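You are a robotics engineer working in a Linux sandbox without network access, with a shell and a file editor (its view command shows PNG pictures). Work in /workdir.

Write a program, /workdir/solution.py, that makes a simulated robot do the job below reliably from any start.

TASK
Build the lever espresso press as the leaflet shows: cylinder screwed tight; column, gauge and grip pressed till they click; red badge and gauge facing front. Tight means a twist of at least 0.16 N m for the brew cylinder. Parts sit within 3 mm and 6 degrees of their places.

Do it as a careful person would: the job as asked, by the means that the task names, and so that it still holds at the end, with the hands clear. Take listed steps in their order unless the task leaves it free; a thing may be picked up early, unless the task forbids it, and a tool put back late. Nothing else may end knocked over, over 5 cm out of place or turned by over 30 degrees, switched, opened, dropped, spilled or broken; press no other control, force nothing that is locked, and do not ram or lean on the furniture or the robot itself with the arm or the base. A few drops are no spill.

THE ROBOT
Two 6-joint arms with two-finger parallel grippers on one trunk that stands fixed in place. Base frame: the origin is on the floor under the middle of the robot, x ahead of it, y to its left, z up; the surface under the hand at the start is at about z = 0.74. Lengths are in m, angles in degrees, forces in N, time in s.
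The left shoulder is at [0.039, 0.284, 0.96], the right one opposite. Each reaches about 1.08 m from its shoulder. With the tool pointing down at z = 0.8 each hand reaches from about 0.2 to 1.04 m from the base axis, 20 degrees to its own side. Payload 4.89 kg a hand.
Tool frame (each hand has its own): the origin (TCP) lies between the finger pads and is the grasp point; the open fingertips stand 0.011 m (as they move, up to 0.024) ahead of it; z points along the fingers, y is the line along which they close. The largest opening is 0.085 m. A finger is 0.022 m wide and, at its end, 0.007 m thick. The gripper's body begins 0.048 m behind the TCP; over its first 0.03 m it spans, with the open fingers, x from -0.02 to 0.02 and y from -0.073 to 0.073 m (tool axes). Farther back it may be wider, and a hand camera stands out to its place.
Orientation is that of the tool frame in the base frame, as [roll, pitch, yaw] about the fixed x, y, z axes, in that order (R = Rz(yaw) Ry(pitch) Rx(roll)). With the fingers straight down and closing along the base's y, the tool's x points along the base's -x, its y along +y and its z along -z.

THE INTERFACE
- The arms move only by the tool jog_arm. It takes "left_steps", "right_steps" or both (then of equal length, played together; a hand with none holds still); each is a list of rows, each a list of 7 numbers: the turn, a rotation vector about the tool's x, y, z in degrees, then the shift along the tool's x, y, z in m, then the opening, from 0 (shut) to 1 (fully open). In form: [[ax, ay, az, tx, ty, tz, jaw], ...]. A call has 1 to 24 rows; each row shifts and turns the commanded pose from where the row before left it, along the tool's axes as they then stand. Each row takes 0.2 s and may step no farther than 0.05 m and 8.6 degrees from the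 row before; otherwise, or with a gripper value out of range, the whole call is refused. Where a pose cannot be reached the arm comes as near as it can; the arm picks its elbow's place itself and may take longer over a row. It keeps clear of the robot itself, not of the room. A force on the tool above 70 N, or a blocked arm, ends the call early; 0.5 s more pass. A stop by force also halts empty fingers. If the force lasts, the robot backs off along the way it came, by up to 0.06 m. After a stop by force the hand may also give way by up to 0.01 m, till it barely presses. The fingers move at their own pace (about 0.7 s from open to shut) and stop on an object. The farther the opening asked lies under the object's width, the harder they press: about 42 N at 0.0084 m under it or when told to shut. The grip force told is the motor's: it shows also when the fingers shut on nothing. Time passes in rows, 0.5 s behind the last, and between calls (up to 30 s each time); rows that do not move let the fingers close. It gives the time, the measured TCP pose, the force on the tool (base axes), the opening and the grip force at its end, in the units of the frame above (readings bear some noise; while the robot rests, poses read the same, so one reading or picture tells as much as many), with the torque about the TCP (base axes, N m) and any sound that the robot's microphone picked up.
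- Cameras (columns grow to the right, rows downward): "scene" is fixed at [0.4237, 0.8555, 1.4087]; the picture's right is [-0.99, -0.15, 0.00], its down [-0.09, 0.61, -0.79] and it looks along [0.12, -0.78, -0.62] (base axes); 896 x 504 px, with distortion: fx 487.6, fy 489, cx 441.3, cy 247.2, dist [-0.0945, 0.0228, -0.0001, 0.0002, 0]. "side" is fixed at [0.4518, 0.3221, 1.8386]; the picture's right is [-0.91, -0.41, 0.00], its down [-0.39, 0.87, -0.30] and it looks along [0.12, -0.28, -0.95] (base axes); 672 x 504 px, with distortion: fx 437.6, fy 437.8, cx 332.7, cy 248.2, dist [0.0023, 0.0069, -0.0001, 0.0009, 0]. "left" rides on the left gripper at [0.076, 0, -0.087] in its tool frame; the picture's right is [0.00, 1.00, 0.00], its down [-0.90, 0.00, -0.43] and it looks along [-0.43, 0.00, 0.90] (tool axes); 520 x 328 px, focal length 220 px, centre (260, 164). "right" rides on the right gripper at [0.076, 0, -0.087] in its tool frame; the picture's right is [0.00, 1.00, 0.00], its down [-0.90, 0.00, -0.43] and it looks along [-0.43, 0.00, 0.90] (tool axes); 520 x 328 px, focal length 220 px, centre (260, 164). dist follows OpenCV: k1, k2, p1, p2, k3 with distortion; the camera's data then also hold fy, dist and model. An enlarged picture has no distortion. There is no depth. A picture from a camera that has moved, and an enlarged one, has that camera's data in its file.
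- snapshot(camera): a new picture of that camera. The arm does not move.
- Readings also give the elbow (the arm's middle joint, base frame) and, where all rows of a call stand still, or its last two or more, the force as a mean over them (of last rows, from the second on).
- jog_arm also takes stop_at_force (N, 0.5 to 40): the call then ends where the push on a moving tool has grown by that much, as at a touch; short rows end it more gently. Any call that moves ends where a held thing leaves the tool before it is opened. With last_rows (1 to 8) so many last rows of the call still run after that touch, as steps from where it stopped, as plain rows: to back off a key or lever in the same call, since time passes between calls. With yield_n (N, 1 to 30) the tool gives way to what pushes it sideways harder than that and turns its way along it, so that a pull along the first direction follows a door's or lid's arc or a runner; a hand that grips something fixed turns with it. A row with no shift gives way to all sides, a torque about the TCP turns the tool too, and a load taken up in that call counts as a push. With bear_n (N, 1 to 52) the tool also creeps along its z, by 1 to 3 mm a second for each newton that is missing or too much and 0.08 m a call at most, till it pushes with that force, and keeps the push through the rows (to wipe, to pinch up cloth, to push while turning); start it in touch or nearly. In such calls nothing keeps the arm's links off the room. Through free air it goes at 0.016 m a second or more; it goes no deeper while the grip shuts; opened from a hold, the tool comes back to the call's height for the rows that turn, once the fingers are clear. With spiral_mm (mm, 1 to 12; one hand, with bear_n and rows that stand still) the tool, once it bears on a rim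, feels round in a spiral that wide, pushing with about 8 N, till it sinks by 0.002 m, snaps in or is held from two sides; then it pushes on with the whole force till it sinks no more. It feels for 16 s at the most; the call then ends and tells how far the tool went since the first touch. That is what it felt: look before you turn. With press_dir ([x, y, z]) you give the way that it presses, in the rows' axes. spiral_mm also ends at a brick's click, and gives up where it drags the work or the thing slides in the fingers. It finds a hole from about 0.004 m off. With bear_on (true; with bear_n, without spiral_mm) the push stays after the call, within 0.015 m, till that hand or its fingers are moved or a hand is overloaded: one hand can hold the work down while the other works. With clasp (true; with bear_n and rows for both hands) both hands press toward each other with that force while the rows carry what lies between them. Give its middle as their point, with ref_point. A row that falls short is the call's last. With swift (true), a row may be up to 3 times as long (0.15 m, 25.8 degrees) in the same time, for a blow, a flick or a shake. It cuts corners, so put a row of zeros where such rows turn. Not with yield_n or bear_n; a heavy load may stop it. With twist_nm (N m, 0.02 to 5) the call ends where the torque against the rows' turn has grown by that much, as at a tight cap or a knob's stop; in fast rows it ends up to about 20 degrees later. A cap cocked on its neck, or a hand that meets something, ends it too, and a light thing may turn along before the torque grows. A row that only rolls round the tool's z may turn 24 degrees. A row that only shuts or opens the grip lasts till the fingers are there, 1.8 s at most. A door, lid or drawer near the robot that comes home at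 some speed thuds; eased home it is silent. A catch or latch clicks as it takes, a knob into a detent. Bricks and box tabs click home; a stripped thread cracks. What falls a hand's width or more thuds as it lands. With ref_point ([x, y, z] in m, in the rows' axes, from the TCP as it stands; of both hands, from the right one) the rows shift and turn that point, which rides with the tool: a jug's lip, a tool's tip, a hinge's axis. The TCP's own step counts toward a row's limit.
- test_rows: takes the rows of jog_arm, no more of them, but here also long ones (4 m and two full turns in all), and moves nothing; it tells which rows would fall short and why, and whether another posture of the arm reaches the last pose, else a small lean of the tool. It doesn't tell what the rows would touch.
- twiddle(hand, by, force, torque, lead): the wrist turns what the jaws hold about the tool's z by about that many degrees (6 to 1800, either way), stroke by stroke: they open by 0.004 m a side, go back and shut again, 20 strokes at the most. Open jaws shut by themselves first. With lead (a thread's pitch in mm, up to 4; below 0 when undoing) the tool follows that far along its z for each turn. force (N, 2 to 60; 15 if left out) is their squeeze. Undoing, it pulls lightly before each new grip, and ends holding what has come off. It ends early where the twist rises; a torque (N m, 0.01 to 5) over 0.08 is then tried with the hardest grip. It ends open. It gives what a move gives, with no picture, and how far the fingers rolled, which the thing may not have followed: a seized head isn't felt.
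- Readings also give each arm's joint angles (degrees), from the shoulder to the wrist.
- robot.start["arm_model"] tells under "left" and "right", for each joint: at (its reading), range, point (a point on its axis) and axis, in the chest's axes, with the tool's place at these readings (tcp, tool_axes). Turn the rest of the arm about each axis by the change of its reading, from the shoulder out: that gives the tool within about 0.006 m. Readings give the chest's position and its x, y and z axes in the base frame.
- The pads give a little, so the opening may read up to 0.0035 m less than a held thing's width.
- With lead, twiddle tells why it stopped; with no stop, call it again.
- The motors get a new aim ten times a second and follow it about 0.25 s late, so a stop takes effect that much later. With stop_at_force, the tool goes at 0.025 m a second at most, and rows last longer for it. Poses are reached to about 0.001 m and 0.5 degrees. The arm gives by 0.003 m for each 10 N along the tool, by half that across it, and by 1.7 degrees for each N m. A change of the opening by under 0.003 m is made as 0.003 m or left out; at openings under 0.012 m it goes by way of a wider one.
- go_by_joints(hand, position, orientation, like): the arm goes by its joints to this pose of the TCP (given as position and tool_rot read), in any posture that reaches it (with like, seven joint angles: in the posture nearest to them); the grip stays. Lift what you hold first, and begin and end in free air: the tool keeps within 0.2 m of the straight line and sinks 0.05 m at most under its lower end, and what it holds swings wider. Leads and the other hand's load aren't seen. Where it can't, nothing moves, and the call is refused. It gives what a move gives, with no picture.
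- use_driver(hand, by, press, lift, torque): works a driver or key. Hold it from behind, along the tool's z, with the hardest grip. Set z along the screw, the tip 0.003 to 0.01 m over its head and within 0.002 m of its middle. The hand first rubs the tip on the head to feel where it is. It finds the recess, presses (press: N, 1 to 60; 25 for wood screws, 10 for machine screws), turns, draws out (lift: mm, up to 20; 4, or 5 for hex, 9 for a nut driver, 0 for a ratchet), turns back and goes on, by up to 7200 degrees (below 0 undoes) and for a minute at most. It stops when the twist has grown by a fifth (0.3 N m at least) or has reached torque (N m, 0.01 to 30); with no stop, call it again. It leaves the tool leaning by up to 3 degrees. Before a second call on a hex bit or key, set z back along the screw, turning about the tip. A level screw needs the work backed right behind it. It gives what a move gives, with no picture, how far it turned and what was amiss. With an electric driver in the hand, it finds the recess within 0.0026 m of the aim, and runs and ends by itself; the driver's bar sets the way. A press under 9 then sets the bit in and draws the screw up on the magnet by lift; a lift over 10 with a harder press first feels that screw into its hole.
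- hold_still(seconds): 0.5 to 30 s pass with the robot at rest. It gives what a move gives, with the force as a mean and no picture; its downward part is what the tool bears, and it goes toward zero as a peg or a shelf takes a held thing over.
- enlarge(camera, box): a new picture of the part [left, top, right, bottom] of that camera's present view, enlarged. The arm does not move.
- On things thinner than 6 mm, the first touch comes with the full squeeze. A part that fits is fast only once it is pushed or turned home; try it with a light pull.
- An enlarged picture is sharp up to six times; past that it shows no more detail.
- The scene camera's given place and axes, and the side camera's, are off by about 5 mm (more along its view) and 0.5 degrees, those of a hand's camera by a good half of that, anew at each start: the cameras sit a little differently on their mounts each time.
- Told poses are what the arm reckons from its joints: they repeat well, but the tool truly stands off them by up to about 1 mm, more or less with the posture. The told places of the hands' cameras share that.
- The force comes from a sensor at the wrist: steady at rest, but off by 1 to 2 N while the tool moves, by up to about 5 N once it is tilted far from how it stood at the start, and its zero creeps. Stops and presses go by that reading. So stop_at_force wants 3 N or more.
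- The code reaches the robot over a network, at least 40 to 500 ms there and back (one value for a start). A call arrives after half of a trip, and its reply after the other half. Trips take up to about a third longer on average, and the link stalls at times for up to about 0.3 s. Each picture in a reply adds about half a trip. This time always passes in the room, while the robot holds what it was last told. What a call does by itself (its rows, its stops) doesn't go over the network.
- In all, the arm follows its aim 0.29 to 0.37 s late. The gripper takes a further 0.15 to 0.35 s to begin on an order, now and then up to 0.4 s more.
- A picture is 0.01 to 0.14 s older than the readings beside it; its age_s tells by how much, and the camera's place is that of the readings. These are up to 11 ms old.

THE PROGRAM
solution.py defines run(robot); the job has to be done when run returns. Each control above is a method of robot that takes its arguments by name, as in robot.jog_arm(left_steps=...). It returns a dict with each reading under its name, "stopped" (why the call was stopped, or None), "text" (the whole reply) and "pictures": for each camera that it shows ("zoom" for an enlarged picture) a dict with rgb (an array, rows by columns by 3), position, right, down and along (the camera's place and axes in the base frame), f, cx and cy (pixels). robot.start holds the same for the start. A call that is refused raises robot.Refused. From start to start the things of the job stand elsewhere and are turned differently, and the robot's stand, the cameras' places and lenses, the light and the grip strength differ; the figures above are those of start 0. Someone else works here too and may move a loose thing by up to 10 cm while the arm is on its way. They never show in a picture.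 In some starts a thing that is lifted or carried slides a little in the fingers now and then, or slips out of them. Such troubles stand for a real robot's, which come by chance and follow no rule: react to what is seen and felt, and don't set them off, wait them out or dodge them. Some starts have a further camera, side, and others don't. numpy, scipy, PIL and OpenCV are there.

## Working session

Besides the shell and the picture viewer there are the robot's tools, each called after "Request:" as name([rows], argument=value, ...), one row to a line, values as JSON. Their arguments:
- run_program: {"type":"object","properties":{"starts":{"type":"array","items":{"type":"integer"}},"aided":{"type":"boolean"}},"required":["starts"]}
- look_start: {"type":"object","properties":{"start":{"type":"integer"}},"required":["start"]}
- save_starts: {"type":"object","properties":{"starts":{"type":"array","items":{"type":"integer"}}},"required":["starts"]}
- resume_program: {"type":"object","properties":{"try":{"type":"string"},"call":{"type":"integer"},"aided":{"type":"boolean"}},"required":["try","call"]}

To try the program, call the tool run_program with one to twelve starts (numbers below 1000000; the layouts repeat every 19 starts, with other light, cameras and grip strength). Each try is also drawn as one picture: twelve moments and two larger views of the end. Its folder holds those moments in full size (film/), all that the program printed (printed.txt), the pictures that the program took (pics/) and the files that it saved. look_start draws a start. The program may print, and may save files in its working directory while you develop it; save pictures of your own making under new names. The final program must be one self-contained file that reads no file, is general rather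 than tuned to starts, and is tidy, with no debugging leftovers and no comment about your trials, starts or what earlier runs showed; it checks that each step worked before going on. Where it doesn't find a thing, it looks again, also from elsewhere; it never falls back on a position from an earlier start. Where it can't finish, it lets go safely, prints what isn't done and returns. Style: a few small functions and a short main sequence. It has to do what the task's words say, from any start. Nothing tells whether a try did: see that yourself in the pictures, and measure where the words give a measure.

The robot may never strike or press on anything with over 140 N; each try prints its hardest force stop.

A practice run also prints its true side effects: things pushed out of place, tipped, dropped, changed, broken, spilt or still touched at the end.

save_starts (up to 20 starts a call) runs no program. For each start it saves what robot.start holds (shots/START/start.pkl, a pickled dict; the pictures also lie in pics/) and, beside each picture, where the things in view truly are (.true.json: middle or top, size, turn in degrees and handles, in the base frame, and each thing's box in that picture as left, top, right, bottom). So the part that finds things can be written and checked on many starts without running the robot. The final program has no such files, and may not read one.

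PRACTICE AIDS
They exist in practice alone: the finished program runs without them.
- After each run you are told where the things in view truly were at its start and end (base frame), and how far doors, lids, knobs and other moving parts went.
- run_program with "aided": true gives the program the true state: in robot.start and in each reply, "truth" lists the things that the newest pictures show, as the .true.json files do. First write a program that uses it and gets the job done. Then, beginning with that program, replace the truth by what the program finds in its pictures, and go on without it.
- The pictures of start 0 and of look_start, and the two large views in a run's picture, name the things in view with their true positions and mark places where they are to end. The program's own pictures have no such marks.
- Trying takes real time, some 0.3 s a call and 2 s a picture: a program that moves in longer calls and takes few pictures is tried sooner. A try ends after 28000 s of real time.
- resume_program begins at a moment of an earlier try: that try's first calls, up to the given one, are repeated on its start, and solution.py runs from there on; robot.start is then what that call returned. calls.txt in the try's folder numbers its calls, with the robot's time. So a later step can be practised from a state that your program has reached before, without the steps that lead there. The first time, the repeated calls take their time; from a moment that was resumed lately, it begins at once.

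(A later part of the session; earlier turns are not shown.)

```bash
cd /workdir && wc -l src/*.py dev/*.py && cat src/a_geo.py src/b_parts.py
```

```text
   173 src/a_geo.py
    81 src/b_parts.py
   156 src/c_arm.py
   172 src/d_vision.py
   237 src/e_search.py
   228 src/f_plan.py
   309 src/g_act.py
    51 dev/ba.py
    51 dev/ba0.py
    27 dev/ba1.py
    40 dev/base0.py
    39 dev/bot1.py
    22 dev/col.py
    82 dev/dbg.py
    18 dev/det.py
    40 dev/e1.py
    16 dev/e2.py
    16 dev/e3.py
    25 dev/e4.py
    20 dev/e5.py
    19 dev/fake.py
   151 dev/geo.py
    23 dev/gt.py
    40 dev/kin.py
    23 dev/lib.py
    37 dev/m1.py
     9 dev/mont.py
    17 dev/pert.py
    17 dev/plan.py
    47 dev/pmodels.py
     6 dev/raw.py
    13 dev/rect.py
    11 dev/t.py
    28 dev/why.py
    23 dev/x1.py
  2267 total
from collections import namedtuple
from functools import cached_property, lru_cache
from itertools import product

import cv2
import numpy as np
from scipy.spatial import KDTree
from scipy.spatial.transform import Rotation

MM = 0.001
X, Y, Z = np.eye(3)
inv, norm = np.linalg.inv, np.linalg.norm


class Trouble(Exception):
    """A step did not work out."""


def cheapest(options, surcharge):
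    """The (cost, option) that is least once each option's surcharge is added; the option is None if none will do."""
    best = np.inf, None
    for cost, option in sorted(options, key=lambda o: o[0]):
        if cost >= best[0]:
            break
        best = min(best, (cost + surcharge(option), option), key=lambda o: o[0])
    return best


# ---------------------------------------------------------------- geometry

def unit(v):
    v = np.asarray(v, float)
    return v / (norm(v, axis=-1, keepdims=True) + 1e-12)


def pose(at=(0, 0, 0), rot=np.eye(3)):
    T = np.eye(4)
    T[:3, :3], T[:3, 3] = rot, at
    return T


def shift(x=0.0, y=0.0, z=0.0):
    """A shift given in mm."""
    return pose(np.array([x, y, z]) * MM)


def turn(axis, degrees):
    return pose(rot=Rotation.from_rotvec(unit(axis) * degrees, degrees=True).as_matrix())


def twist(v, centre=np.zeros(3)):
    """A turn by the rotation vector v[:3] about centre, then a shift by v[3:]."""
    return pose(centre + v[3:], Rotation.from_rotvec(v[:3]).as_matrix()) @ pose(-centre)


def frame(at, y, z):
    """The pose with this z axis whose y axis is nearest to y."""
    x = unit(np.cross(y, z))
    return pose(at, np.column_stack([x, np.cross(unit(z), x), unit(z)]))


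def apply(T, points):
    return np.asarray(points) @ T[:3, :3].T + T[:3, 3]


def angle(a, b):
    return np.degrees(np.arccos(np.clip(unit(a) @ unit(b), -1, 1)))


def gap(A, B):
    """Distance (m) and angle (degrees) between two poses."""
    return norm((A - B)[:3, 3]), np.degrees(np.arccos(np.clip(((A * B)[:3, :3].sum() - 1) / 2, -1, 1)))


def loft(colour, rings, at=(0, 0, 0), axis=Z, corner=0):
    """A solid through round (radius, z) or square (half x, half y, z) rings in mm: up outside, down inside."""
    rings, place = np.array(rings) * MM, shift(*at) @ pose(rot=np.roll(np.eye(3), np.argmax(axis) + 1, 0))
    is_round, half = rings.shape[1] == 2, rings[:, None, :-1]
    if is_round:
        a = np.linspace(0, 2 * np.pi, 40, endpoint=False)
        section = half * np.column_stack([np.cos(a), np.sin(a)])
    else:
        arc = (0, 30, 60, 90) if corner else (0,)
        a = np.radians(np.add.outer((0, 90, 180, 270), arc)).ravel()
        signs = np.repeat([(1, 1), (-1, 1), (-1, -1), (1, -1)], len(arc), 0)
        radius = np.maximum(corner * MM + half - half.max(0), 0)
        section = (half - radius) * signs + radius * np.column_stack([np.cos(a), np.sin(a)])
    grid = np.dstack([section, np.broadcast_to(rings[:, -1:], section.shape[:2])])
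    blocks = []
    for low, high in zip(rings, rings[1:]):
        a, b = np.maximum(low, high)[[0, -2]]
        if high[-1] > low[-1]:
            centre = place @ pose(Z * (low[-1] + high[-1]) / 2)
            blocks.append((centre, (a, b, (high[-1] - low[-1]) / 2, a * is_round)))
    return colour, apply(place, grid), blocks


def box(colour, a, b, z0, z1, at=(0, 0, 0)):
    return loft(colour, [(0, 0, z0), (a, b, z0), (a, b, z1), (0, 0, z1)], at)


def slab(colour, a, b, height, r, *inside):
    """A box with rounded edges; with rings for its inside, a tray."""
    arc = [(r - r * np.cos(t), r - r * np.sin(t)) for t in np.radians((90, 60, 30, 0))]
    rings = [(a - d, b - d, h) for d, h in arc] + [(a - d, b - d, height - h) for d, h in arc[::-1]]
    return loft(colour, [(0, 0, 0), *rings, *(inside or [(0, 0, height)])], corner=r)


def rod(colour, profile, at=(0, 0, 0), axis=Z):
    return loft(colour, [(0, profile[0][1]), *profile, (0, profile[-1][1])], at, axis)


class Shape:
    """Solids as triangles (to hide things), edge and skin samples (to be seen) and blocks (to keep clear of)."""

    def __init__(self, *solids, spacing=2.03 * MM):
        tris, colours, edges = [], [], []
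        for colour, v, _ in solids:
            nxt, up = np.roll(v, -1, 1), np.roll(v, -1, 0)
            far = np.roll(up, -1, 1)
            n = unit(np.round(np.cross(far - v, up - nxt) / MM ** 2, 7))
            tris += [np.stack(c, 2).reshape(-1, 3, 3) for c in ((v, nxt, far), (v, far, up))]
            colours += [colour] * 2 * len(tris[-1])
            edges += [np.stack(e, 2).reshape(-1, 4, 3) for e in
                      ((v, nxt, n, np.roll(n, 1, 0)), (v, up, n, np.roll(n, 1, 1)))]
        self.sample_faces(np.concatenate(tris), np.array(colours), 3 * spacing)
        self.sample_edges(*np.concatenate(edges).transpose(1, 0, 2), spacing)
        self.frames, self.sizes = map(np.array, zip(*(block for solid in solids for block in solid[2])))
        self.middle = (self.points.min(0) + self.points.max(0)) / 2
        self.radius = norm(self.points - self.middle, axis=1).max()
        self.hull = np.vstack([self.skin, self.points[::3]])

    def sample_faces(self, tris, colours, spacing):
        normals = np.cross(tris[:, 1] - tris[:, 0], tris[:, 2] - tris[:, 0])
        area, random = norm(normals, axis=1) / 2, np.random.default_rng(0)
        k = random.choice(len(tris), max(300, int(area.sum() / spacing ** 2)), p=area / area.sum())
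        self.skin = np.einsum('ij,ijk->ik', random.dirichlet((1, 1, 1), len(k)), tris[k])
        self.tris, self.normals, self.colours = tris[area > 1e-10], unit(normals[k]), colours[k]

    def sample_edges(self, a, b, n1, n2, spacing):
        length, bend = norm(b - a, axis=1), (n1 * n2).sum(1)
        count = np.ceil(length / spacing - 1e-6).astype(int) * (n1.any(1) & n2.any(1) & (bend < 0.99999))
        k = np.repeat(np.arange(len(a)), count)
        along = (np.arange(len(k)) - np.repeat(np.cumsum(count) - count, count) + 0.5) / count[k]
        self.points, self.tangents = a[k] + (b - a)[k] * along[:, None], unit(b - a)[k]
        self.n1, self.n2, self.sharp, self.weights = n1[k], n2[k], bend[k] < 0.8, length[k] / count[k] / spacing

    def edges(self, T, tris):
        """The edge samples that show with the shape at T, among these triangles, in the camera's frame."""
        ray = self.points - inv(T)[:3, 3]
        k = np.flatnonzero(self.sharp | ((ray * self.n1).sum(1) * (ray * self.n2).sum(1) < 0))
        return k[in_sight(apply(T, self.points[k]), tris)]


def in_sight(points, tris):
    """Which points are hidden by none of the triangles, seen from the origin."""
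    a, b, c = tris.transpose(1, 0, 2)
    det = (a * np.cross(b, c)).sum(1)
    rays, corners = unit(points), unit(tris)
    near = (det < -1e-14) & (corners.max(1) > rays.min(0) - 0.02).all(1) & (corners.min(1) < rays.max(0) + 0.02).all(1)
    a, b, c, ends = a[near], b[near], c[near], (points - 0.3 * MM * rays).astype(np.float32)
    u, v, w = (ends @ (np.cross(p, q).T / det[near]).astype(np.float32) for p, q in ((b, c), (c, a), (a, b)))
    return ~((u >= 0) & (v >= 0) & (w >= 0) & (u + v + w > 1)).any(1)


def distances(points, frames, sizes):
    """Distance of each point from each block (half x, half y, half z, corner radius); below 0 inside."""
    p = np.abs(frames[:, :3, :3].transpose(0, 2, 1) @ (points.T - frames[:, :3, 3:])) - sizes[:, :3, None]
    rounding = sizes[:, 3:]

    def corner(a, b):
        return np.sqrt(np.maximum(a, 0) ** 2 + np.maximum(b, 0) ** 2) + np.minimum(np.maximum(a, b), 0)
    return corner(corner(p[:, 0] + rounding, p[:, 1] + rounding) - rounding, p[:, 2])


# ---------------------------------------------------------------- the things (mm; x right, y back, z up as built)

TABLE, BOARD = 0.74, 0.749
SHAPES = {
    'foot': Shape(slab('green', 60, 92.5, 18, 4),
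                  loft('green', [(23.2, 21.2, 18), (23.2, 21.2, 50), (15.3, 13.3, 50), (15.3, 13.3, 18)], (0, 57.5, 0)),
                  loft('green', [(31.4, 43.5, 18), (31.4, 43.5, 22.7), (28.9, 40.9, 22.7), (28.9, 40.9, 18)], (0, -17.5, 0))),
    'pan': Shape(slab('black', 28, 40, 16, 1, (25.6, 37.7, 16), (25.6, 37.7, 2.2), (0, 0, 2.2))),
    'grate': Shape(*[box('steel', 27.8, 2.35, 5.1, 9, (0, 9.375 * i, 0)) for i in range(-4, 5)],
                   *[box('steel', 1.4, 35.5, 0, 5.1, (x, 0, 0)) for x in (-22.7, 22.7)]),
    'beaker': Shape(rod('yellow', [(18.1, 0), (20.7, 3.7), (26, 15.4), (26, 50.3), (23, 50.3), (23, 15.4), (17, 3.8)])),
    'column': Shape(box('steel', 14.9, 12.8, 0, 186), box('black', 19.8, 17.8, 86, 93.8),
                    *[box('steel', 4.3, 12.8, 186, 210, (x, 0, 0)) for x in (-10.6, 10.6)],
                    box('steel', 6.3, 1.4, 186, 210, (0, 11.4, 0)), box('red', 9, 0.3, 48, 76, (0, -13, 0)),
                    *[rod('black', [(3.3, x - 4.3), (3.3, x + 4.3)], (0, 0, 198), X) for x in (-10.6, 10.6)]),
    'arm': Shape(loft('green', [(21.1, 19.2, 0), (21.1, 19.2, 34), (15.3, 13.3, 34), (15.3, 13.3, 0)], (0, 75, 0)),
                 loft('green', [(32.5, 0), (32.5, 20), (29.7, 20), (29.7, 13.2), (21.4, 13.2), (21.4, 0)]),
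                 box('green', 11.8, 13, 0, 13.9, (0, 43, 0)), box('green', 17, 7.8, 0, 10.7, (47.7, 0, 0)),
                 loft('brass', [(8, 10.7), (8, 20), (4.2, 20), (3.3, 10.7)], (56, 0, 0))),
    'basket': Shape(rod('steel', [(20.6, 0), (20.6, 22), (24.7, 22), (24.7, 31), (18, 31), (18, 4)])),
    'plate': Shape(rod('brass', [(16.7, 0), (16.7, 5), (23.6, 5), (23.6, 9)])),
    'cylinder': Shape(loft('copper', [(28.7, 0), (28.7, 17), (25.6, 17), (25.6, 55), (24.6, 56), (20.6, 56),
                                      (19.6, 55), (19.6, 0)])),
    'sleeve': Shape(loft('black', [(29.5, 0), (29.5, 30), (26.1, 30), (26.1, 0)])),
    'piston': Shape(rod('black', [(19.1, 0), (19.1, 13), (7.4, 13), (7.4, 64), (6.5, 65)]),
                    *[loft('red', [(19.15, z), (19.15, z + 2.2)]) for z in (3.2, 7.4)]),
    'gauge': Shape(rod('steel', [(2.9, 0), (2.9, 8), (7, 8), (7, 20)]),
                   rod('steel', [(19.1, -9), (20.1, -8), (20.1, 8), (19.1, 9)], (0, 0, 38), Y)),
    'lever': Shape(box('steel', 5.8, 9.6, 0, 119.5), rod('steel', [(4.85, 119.5), (4.85, 157), (4, 158)]),
                   rod('black', [(3.3, -5.8), (3.3, 5.8)], (0, 0, 9.5), X)),
    'pin': Shape(rod('brass', [(8.9, 0), (8.9, 15.5)]), rod('steel', [(3, 15.5), (3, 42.6), (2.2, 43.4)])),
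    'grip': Shape(rod('brown', [(5.4, 39), (5.8, 0), (12.9, 0), (12.9, 75), (10.3, 79.4)])),
    'frame board': Shape(box('board', 130, 140, 0, 9),
                         loft('board', [(21, 19, 9), (21, 19, 34), (15.5, 13.5, 34), (15.5, 13.5, 9)], (-80, 75, 0)),
                         spacing=4 * MM),
    'lever board': Shape(box('board', 130, 140, 0, 9),
                         loft('board', [(9.5, 9), (9.5, 19), (3.3, 19), (3.3, 9)], (88.5, -2, 0)),
                         *[box('board', length, 1.3, 9, 12, (x, 110.5 + side * y, 0))
                           for x, y, length in ((72, 10.7, 9), (-63, 13.8, 36)) for side in (-1, 1)], spacing=4 * MM),
}
# What is only kept clear of: the table with the walls and shelf round it, and the leaning sheet.
BULK = {
    'table': Shape(box('wall', 50, 900, -700, 900, (650, 0, 0)), box('wall', 900, 50, -700, 900, (0, 450, 0)),
                   box('wall', 900, 150, 660, 900, (0, 260, 0)), box('wall', 900, 400, -30, 0), spacing=0.1),
    'leaflet': Shape(*[box('paper', 220, 104 - 0.28 * z, z, z + 25, (0, 98 + 0.28 * z, 0)) for z in range(0, 275, 25)],
                     spacing=0.1),
}
BOARDS = ('frame board', 'lever board')  # from left to right
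ROUND = ('beaker', 'basket', 'plate', 'cylinder', 'sleeve', 'piston', 'pin', 'grip')
TWOFOLD = ('pan', 'grate', 'lever')
# Which of its axes may point up while a thing lies loose, in the order in which the things are sought.
RESTS = {'foot': [Z], 'arm': [Z, -Z], 'beaker': [Z, Y, -Z], 'cylinder': [Z, Y, -Z], 'column': [Y, -Y, X, -X],
         'grate': [Z, -Z], 'pan': [Z, -Z], 'grip': [Y], 'lever': [Y, X], 'basket': [Z, Y, -Z], 'sleeve': [Z, Y],
         'plate': [Z, -Z], 'piston': [Z, Y - Z / 5], 'gauge': [Y, -Y], 'pin': [Y, Z]}
# Mean and spread of log(red / green), log(blue / green) and log brightness, against the table's.
COLOURS = {'wood': (0.09, -0.04, 0.1, 0.04, 0.05, 0.25), 'board': (-0.17, 0.23, 0.15, 0.03, 0.04, 0.25),
           'steel': (-0.09, 0.18, 0.45, 0.05, 0.06, 0.45), 'black': (-0.08, 0.18, -0.75, 0.07, 0.07, 0.3),
           'green': (-0.5, -0.02, -0.1, 0.16, 0.1, 0.4), 'yellow': (0.07, -0.9, 0.05, 0.1, 0.45, 0.4),
           'brass': (0.1, -0.65, 0.15, 0.13, 0.2, 0.5), 'brown': (0.23, -0.05, -0.35, 0.08, 0.1, 0.3),
           'copper': (0.4, -0.2, -0.25, 0.15, 0.15, 0.5), 'red': (0.6, 0.05, -0.4, 0.25, 0.2, 0.5),
           'floor': (0.02, 0.02, -0.45, 0.03, 0.04, 0.4)}


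def fingertip(width):
    """How far (mm) the fingertips stand ahead of the tool's origin at this opening (mm)."""
    return np.sqrt(57.15 ** 2 - (width / 2 - 5) ** 2) - 32


@lru_cache(None)
def gripper(width):
    tip, w = fingertip(width), width / 2
    fingers = [solid for s in (-1, 1) for solid in (
        box('black', 11, 3.5, tip - 37.5, tip, (0, s * (w + 3.5), 0)),
        box('black', 8, 3, tip - 40, tip - 7, (0, s * (w + 10), 0)),
        box('black', 15, 16, -50, tip - 39, (0, s * (w + 17), 0)),
        box('black', 15, 15, -60, tip - 52, (0, s * (43 + width / 5), 0)))]
    return Shape(*fingers, box('black', 21, 65 + width / 7, -100, -49), rod('black', [(42, -200), (42, -100)]),
                 box('black', 14, 17, -124, -82, (-43, 0, 0)), box('black', 32, 18, -122, -80, (69, 0, 0)),
                 spacing=3.1 * MM)
```

```bash
cd /workdir && cat src/c_arm.py src/d_vision.py
```

```text
# ---------------------------------------------------------------- the arms

DOWN = np.diag([-1.0, 1.0, -1.0, 1.0])
CAMERA = frame((0.076, 0, -0.087), (-0.9033, 0, -0.429), (-0.429, 0, 0.9033))
JOINT_RANGE = np.array([(-90, 105), (12, 156), (-60, 265), (22, 158), (-171, 171)])
LINK_RADII = (0.065, 0.065, 0.055, 0.055, 0.05)
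TRUNK = Shape(box('black', 110, 520, 0, 830, (50, 0, 0)), spacing=0.1)


def solve_arm(side, tool):
    """Wrist angles (heading, pitch, roll, spin), the corners of the arm, and whether the pose is in reach."""
    base, z = np.array([0.06, 0.42 * side, 0.96]), tool[:3, 2]
    wrist = tool[:3, 3] - 0.242 * z
    d = wrist - base
    heading = np.arctan2(d[1], d[0]) + side * np.arcsin(min(0.134 / np.hypot(d[0], d[1]), 1))
    ahead = np.array([np.cos(heading), np.sin(heading), 0])
    left = np.array([-ahead[1], ahead[0], 0])
    link = unit(np.cross(z, left))
    r, h = (d - 0.1 * link) @ ahead, (d - 0.1 * link) @ Z
    bend = np.arccos(np.clip((r * r + h * h - 0.425 ** 2 - 0.392 ** 2) / (2 * 0.425 * 0.392), -1, 1))
    lift = np.arctan2(r, h) - np.arctan2(0.392 * np.sin(bend), 0.425 + 0.392 * np.cos(bend))
    pitch, roll = np.arctan2(-link[2], link @ ahead), np.arcsin(np.clip(z @ left, -1, 1))
    spin = np.arctan2(np.cross(link, tool[:3, 0]) @ z, -link @ tool[:3, 0])
    q = np.degrees([lift, bend, lift + bend - pitch, np.pi / 2 - roll, spin])
    elbow = base + 0.425 * (np.sin(lift) * ahead + np.cos(lift) * Z)
    inward, knee = -side * left, wrist - 0.1 * link
    corners = [base + 0.138 * inward, elbow + 0.138 * inward, elbow + 0.007 * inward, knee - 0.127 * inward, knee, wrist]
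    ok = r > 0.1 and ((q > JOINT_RANGE[:, 0]) & (q < JOINT_RANGE[:, 1])).all()
    return np.array([heading, pitch, roll, spin]), np.array(corners), ok


def line(side, A, B, step=0.04, degrees=7.0):
    """Poses from A to B: straight for the tool's origin, even for the wrist's joints."""
    a, b = solve_arm(side, A)[0], solve_arm(side, B)[0]
    heading, pitch, roll, spin = np.degrees(np.abs(b - a))
    n = int(max(1, np.ceil(gap(A, B)[0] / step), np.ceil((heading + spin + np.hypot(pitch, roll)) / degrees)))
    wrists = [a + (b - a) * t for t in np.arange(1, n + 1) / n]
    return [pose((A + (B - A) * k / n)[:3, 3], Rotation.from_euler('ZYX', w[:3]).as_matrix())
            @ turn(Z, np.degrees(w[3])) @ DOWN for k, w in enumerate(wrists, 1)]


def arm_blocks(side, tool, jaw):
    corners, hand = solve_arm(side, tool)[1], gripper(round(jaw))
    frames = [frame((a + b) / 2, (1, 2, 9), b - a) for a, b in zip(corners, corners[1:])]
    sizes = [(r, r, norm(b - a) / 2 + r, r) for a, b, r in zip(corners, corners[1:], LINK_RADII)]
    return np.concatenate([frames, tool @ hand.frames]), np.concatenate([sizes, hand.sizes])


def blocks_of(where):
    """The blocks of the things at these poses; the table brings the room's walls and the robot's trunk."""
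    things = [((SHAPES | BULK)[name], T) for name, T in where.items()] + [(TRUNK, np.eye(4))]
    return np.concatenate([T @ s.frames for s, T in things]), np.concatenate([s.sizes for s, _ in things])


def join(*blocks):
    return tuple(map(np.concatenate, zip(*blocks)))


def least_distance(points, blocks):
    rough = distances(points[::12], *blocks).min(1)
    near = rough < rough.min() + 0.025
    return distances(points, blocks[0][near], blocks[1][near]).min()


def clearance(side, tool, jaw, blocks, load=()):
    """Room (m) between the blocks and an arm with its load (points in the tool's frame); -1 out of reach."""
    _, corners, ok = solve_arm(side, tool)
    if not ok:
        return -1.0
    links = np.vstack([np.linspace(a, b, 6) for a, b in zip(corners[1:], corners[2:])])
    room = (distances(links, *blocks) - np.repeat(LINK_RADII[1:], 6)).min() - 0.015
    points = np.vstack([gripper(round(jaw)).hull, *load])
    return room if room < 0 else min(room, least_distance(apply(tool, points), blocks))


class Hand:
    """One arm with its gripper and camera. `where` holds the poses of all things and is shared by both hands."""

    def __init__(self, robot, name, where):
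        self.robot, self.name, self.where, self.side = robot, name, where, 1 if name == 'left' else -1
        self.home = pose((0.38, 0.42 if name == 'left' else -0.35, 1.08)) @ DOWN
        self.jaw, self.mount, self.other, self.held, self.grasp, self.bound_for = 85, np.eye(4), None, None, None, []
        self.read(robot.start)

    def read(self, reply):
        rot = Rotation.from_euler('xyz', reply[self.name + '_tool_rot'], degrees=True).as_matrix()
        self.tool, self.width = pose(reply[self.name + '_position'], rot), reply[self.name + '_grip_width'] / MM
        self.force, self.moment = np.array(reply[self.name + '_force']), np.array(reply[self.name + '_moment'])
        if self.held:
            self.where[self.held] = self.tool @ self.grasp

    def rows(self, path, still=0):
        steps = [inv(a) @ b for a, b in zip([self.tool, *path], path)] + [np.eye(4)] * still
        return [[*Rotation.from_matrix(s[:3, :3]).as_rotvec(degrees=True).tolist(), *s[:3, 3].tolist(), self.jaw / 85]
                for s in steps]

    def jog(self, path, still=0, **how):
        """Runs through these poses, then stands for `still` rows. Returns the last reply."""
        rows = self.rows(path, still)
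        for k in range(0, len(rows), 24):
            reply = self.robot.jog_arm(**{self.name + '_steps': rows[k:k + 24]}, **how)
            self.read(reply)
            if reply['stopped']:
                break
        return reply

    def slide(self, goal, step=0.04, **how):
        return self.jog(line(self.side, self.tool, goal, step), **how)

    def set_jaw(self, width):
        self.jaw = float(np.clip(width, 0, 85))
        self.jog([], still=1)

    def obstacles(self, skip=()):
        things = {name: T for name, T in self.where.items() if name != self.held and name not in skip}
        other = self.other
        return join(blocks_of(things), *(arm_blocks(other.side, T, other.width) for T in [other.tool, *other.bound_for]))

    def route(self, goal):
        """Corners of a free way to the goal, as low as the things on the way allow."""
        blocks, load = self.obstacles(), [apply(self.grasp, SHAPES[self.held].hull)] if self.held else []
        ends = [(T, clearance(self.side, T, self.width, blocks, load)) for T in (self.tool, goal)]

        def free(T, margin):
            wanted = min(margin, *(room - 0.002 + 0.3 * gap(T, end)[0] for end, room in ends))
            return clearance(self.side, T, self.width, blocks, load) > max(wanted, -0.5)

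        def raised(T, height):
            return pose(Z * max(height - T[2, 3], 0)) @ T
        heights = min(self.tool[2, 3], goal[2, 3]) + np.array([0.04, 0.08, 0.13, 0.2, 0.27, 0.34])
        middles = [pose((x, y * self.side, z)) @ DOWN for z, x, y in product((1.05, 1.15), (0.55, 0.4), (0.15, 0.35))]
        for margin, back in ((0.02, 0), (0.02, 60), (0.007, 0), (0.007, 60)):
            A, B = self.tool @ shift(z=-back), goal @ shift(z=-back)
            ways = [[]] + [[raised(A, h), raised(B, h)] for h in heights]
            for way in ways + [[raised(A, h), T, raised(B, h)] for T in middles for h in heights[::2]]:
                way = [self.tool, A, *way, B, goal]
                if all(free(T, margin) for leg in zip(way, way[1:]) for T in line(self.side, *leg, 0.025, 9)):
                    return way
        return None

    def go(self, goal, still=0):
        way = self.route(goal)
        if not way:
            raise Trouble(f'no free way for the {self.name} hand')
        corners = [A for A, B in zip(way, way[1:]) if not np.allclose(A, B) and not np.allclose(A, self.tool)]
        for corner in corners + [goal]:
            if self.slide(corner, still=still * (corner is goal))['stopped']:
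                raise Trouble(f'the {self.name} hand was stopped on its way')

    def settle(self, goal, within=0.3 * MM):
        """Takes out what a move to the goal has left over."""
        for _ in range(4):
            if gap(self.tool, goal)[0] > within or gap(self.tool, goal)[1] > 0.3:
                self.slide(goal, still=2)


# ---------------------------------------------------------------- fitting shapes to pictures

class View:
    """A hand camera's picture, with the grippers as they stood."""

    def __init__(self, picture, hand):
        self.hand, self.rgb, self.f = hand, picture['rgb'], picture['f']
        self.centre = np.array([picture['cx'], picture['cy']]) - 0.5
        self.told = frame(picture['position'], picture['down'], picture['along'])
        self.image = cv2.GaussianBlur(np.sqrt(self.rgb.astype(np.float32) + 4), (0, 0), 0.8)
        self.grain = 0.4 + 2.5 * np.median(norm(self.image[:, 2:] - self.image[:, :-2], axis=2))
        self.grippers = [(gripper(round(min(h.width, 85))), h.tool) for h in (hand, hand.other)]

    @cached_property
    def tints(self):
        """Per pixel: log(red / green), log(blue / green) and log brightness, against the table's."""
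        log = np.log(cv2.blur(self.rgb, (3, 3)) + 4.0) - self.hand.table_colour
        return np.dstack([log[..., 0] - log[..., 1], log[..., 2] - log[..., 1], log.mean(2)]).astype(np.float32)

    @cached_property
    def unblocked(self):
        """1 for the pixels that lie well off the grippers and the picture's border, else 0."""
        mask = np.ones(self.rgb.shape[:2], np.uint8)
        for corners in self.pixels(self.triangles({})).clip(-5000, 5000).astype(np.int32):
            cv2.fillConvexPoly(mask, corners, 0)
        return cv2.erode(mask, np.ones((13, 13)), borderValue=0)

    @property
    def camera(self):
        return self.told @ self.hand.mount

    def pixels(self, points):
        return points[..., :2] / np.maximum(points[..., 2:], 1e-3) * self.f + self.centre

    def inside(self, uv, margin=3):
        return ((uv > margin) & (uv < np.array(self.rgb.shape[1::-1]) - 1 - margin)).all(-1)

    def triangles(self, where):
        """All that may hide something, in the camera's frame."""
        things = [(SHAPES[name], T) for name, T in where.items() if name not in BULK] + self.grippers
        tris = np.concatenate([apply(inv(self.camera) @ T, shape.tris) for shape, T in things])
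        return tris[tris[..., 2].min(1) > 0.02]


SLIDES = np.array([s for s in product(np.linspace(-1, 1, 15), repeat=2) if norm(s) < 1.01])
LOOSE, FLAT = (10, 10, 10, 10, 10, 10), (0.03, 0.03, 10, 10, 10, 0.1)


def edge_profiles(view, uv, along, span):
    """Offsets s (px) across the edges at uv and, for each edge and offset, how steeply the picture changes there."""
    s = np.arange(-np.ceil(span) - 2, np.ceil(span) + 2.1, 0.5)
    across = uv[:, None] + s[:, None] * (along[:, ::-1] * (1, -1))[:, None]
    profile = sum(cv2.remap(view.image, (across + t * along[:, None]).astype(np.float32), None, cv2.INTER_LINEAR,
                            borderMode=cv2.BORDER_REPLICATE) for t in (-3, -1, 1, 3)) / 4
    return s[:-4] + 1, norm(profile[:, 4:] - profile[:, :-4], axis=2) / view.grain


def match_edges(view, points, tangents, weights, reach):
    """Pairs edge points (camera frame) with edges in the picture: their planes of sight, strength and weight."""
    uv = view.pixels(points)
    along = view.pixels(points + tangents * MM) - uv
    weights = weights * view.inside(uv) * (norm(along, axis=1) > 0.3 * MM * view.f / points[:, 2])
    span = max(reach * view.f / max(np.median(points[:, 2]), 0.05), 2.5)
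    normal, rows = unit(along[:, ::-1] * (1, -1)), np.arange(len(uv))
    s, slope = edge_profiles(view, uv, unit(along), span)
    s, low, mid, high = s[1:-1], slope[:, :-2], slope[:, 1:-1], slope[:, 2:]
    peaks = np.where((mid >= low) & (mid > high), mid ** 2 / (mid ** 2 + 1), 0).astype(np.float32)
    # The slide of the whole outline that meets the most edges tells each point where to look.
    blurred = cv2.GaussianBlur(cv2.dilate(peaks, np.ones((1, int(span / 4) * 2 + 1))), (0, 1), 1 + span / 5)
    offsets = SLIDES * span @ normal.T
    support = blurred[rows, np.rint((offsets - s[0]) * 2).astype(int).clip(0, len(s) - 1)] @ weights
    expected = offsets[(support * (1 - 0.15 * (SLIDES ** 2).sum(1))).argmax()]
    best = rows, (peaks * np.exp(-6 * ((s - expected[:, None]) / span) ** 2)).argmax(1)
    offset = s[best[1]] + 0.25 * ((low - high) / np.minimum(low - 2 * mid + high, -1e-6))[best].clip(-2, 2)
    found = (uv + offset[:, None] * normal - view.centre) / view.f
    strength = peaks[best] / (1 + (3 * (offset - expected) / span) ** 2) ** 2
    return unit(np.column_stack([normal, -(normal * found).sum(1)])), peaks[best], weights, strength


def visible_edges(view, where, names):
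    """Points, tangents and weights (base frame) of the edges of these things that the view should show."""
    tris, rows = view.triangles(where), []
    for name in names:
        shape, T = SHAPES[name], where[name]
        k = shape.edges(inv(view.camera) @ T, tris)
        rows.append(np.column_stack([apply(T, shape.points[k]), shape.tangents[k] @ T[:3, :3].T, shape.weights[k]]))
    return np.vstack(rows)


def fit(views, where, groups, reaches, doubt=LOOSE, slack=(0.05, 0.2), calibrate=False):
    """Moves each group of things, as one body, till its edges lie on those in the views.

    reaches (mm): how far edges are sought, round by round. doubt (degrees about, mm along the base's axes) and
    slack (degrees, mm): how far a group and a camera may be off. Returns the share and the amount of edge found.
    """
    hands = list({view.hand: None for view in views})
    mounts = [hand.mount for hand in hands]
    centres = [apply(where[group[0]], SHAPES[group[0]].middle) for group in groups]
    spread = np.vstack([np.broadcast_to(doubt, (len(groups), 6)), *[np.repeat(slack, 3)] * len(hands)])
    spread = (spread * np.repeat([np.pi / 180, MM], 3)).ravel()
    total = np.zeros(len(spread))
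    for reach in np.array(reaches) * MM:
        seen = [[visible_edges(view, where, group) for group in groups] for view in views]
        moves = [np.eye(4) for _ in groups]
        for _ in range(3):
            H, b, score = np.diag(spread ** -2.0), total / spread ** 2, np.zeros((len(groups), 2))
            for (v, view), g in product(enumerate(views), range(len(groups))):
                edges, C = seen[v][g], view.camera
                if len(edges):
                    points = apply(moves[g], edges[:, :3])
                    local = apply(inv(C), points)
                    planes, strength, weight, trust = match_edges(view, local, edges[:, 3:6] @ (inv(C) @ moves[g])[:3, :3].T, edges[:, 6], reach)
                    miss, normals = (planes * local).sum(1), planes @ C[:3, :3].T
                    J = np.hstack([np.cross(points - centres[g], normals), normals, np.cross(planes, local), -planes])
                    k = np.r_[6 * g + np.arange(6), 6 * (len(groups) + hands.index(view.hand)) + np.arange(6)]
                    blur = np.maximum(0.4 * MM, np.abs(local[:, 2]) / view.f)
                    w = weight * trust / (2 * blur) ** 2
                    H[np.ix_(k, k)] += J.T @ (J * w[:, None])
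                    b[k] += J.T @ (w * miss)
                    score[g] += (weight * strength) @ (np.abs(miss) < blur), weight.sum()
            step = -np.linalg.solve(H, b)
            total += step
            moves = [twist(x, centre) @ move for x, centre, move in zip(step.reshape(-1, 6), centres, moves)]
            for hand, x in zip(hands, step.reshape(-1, 6)[len(groups):]):
                hand.mount = hand.mount @ twist(x)
        for group, move in zip(groups, moves):
            where.update({name: move @ where[name] for name in group})
    if not calibrate:
        for hand, mount in zip(hands, mounts):
            hand.mount = mount
    return score[:, 0] / (score[:, 1] + 10), score[:, 0] / len(views)


def shoot(hand, centre, radius):
    """An enlarged picture of the ball round centre."""
    x, y, z = apply(inv(hand.tool @ CAMERA), centre)
    half = np.clip(radius * 220 / max(z, 0.01), 27.4, 163) * np.array([520 / 328, 1])
    middle = np.clip(np.array([x, y]) * 220 / max(z, 0.01) + (260, 164), half, (520, 328) - half)
    reply = hand.robot.enlarge(camera=hand.name, box=[*(middle - half).tolist(), *(middle + half).tolist()])
    return View(reply['pictures']['zoom'], hand)


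def aim(eye, centre, up=X):
    """The tool's pose that puts its camera at eye, looking at centre."""
    return frame(eye, up, centre - eye) @ inv(CAMERA)


def look(hand, centre, radius, count=2, distance=0.3, slants=(25, 38, 12), ups=(X, X + Y, X - Y, Y, -Y)):
    """Views of the ball round centre from `count` different sides, as far as the hand gets there."""
    rays = [turn(Z, a)[:3, :3] @ turn(Y, s)[:3, 2] for a, s in product(range(0, 360, 30), slants)]
    options = [(ray, scale, aim(centre + ray * distance * scale, centre, up))
               for ray, scale, up in product(rays, (1, 0.8, 1.25), ups)]
    blocks, views, used = hand.obstacles(), [], []

    def cost(ray, scale, T):
        way, degrees = gap(hand.tool, T)
        alike = sum(max(38 - angle(ray, other), 0) ** 2 for other in used) + max(20 - angle(ray, Z), 0) ** 2
        return way + 0.004 * (degrees + angle(T[:3, 2], -Z)) + 2 * abs(scale - 1) + 0.004 * alike

    def hindrance(option):
        ray, _, T = option
        sight = centre + np.linspace(radius + 0.02, 0.8 * distance, 12)[:, None] * ray
        free = (distances(sight, *blocks).min() > 0.005 and clearance(hand.side, T, hand.width, blocks) > 0.02
                and hand.route(T))
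        return 0 if free else np.inf
    while len(views) < count and (best := cheapest([(cost(*option), option) for option in options], hindrance)[1]):
        hand.go(best[2], still=2)
        views.append(shoot(hand, centre, radius))
        used.append(best[0])
    return views
```

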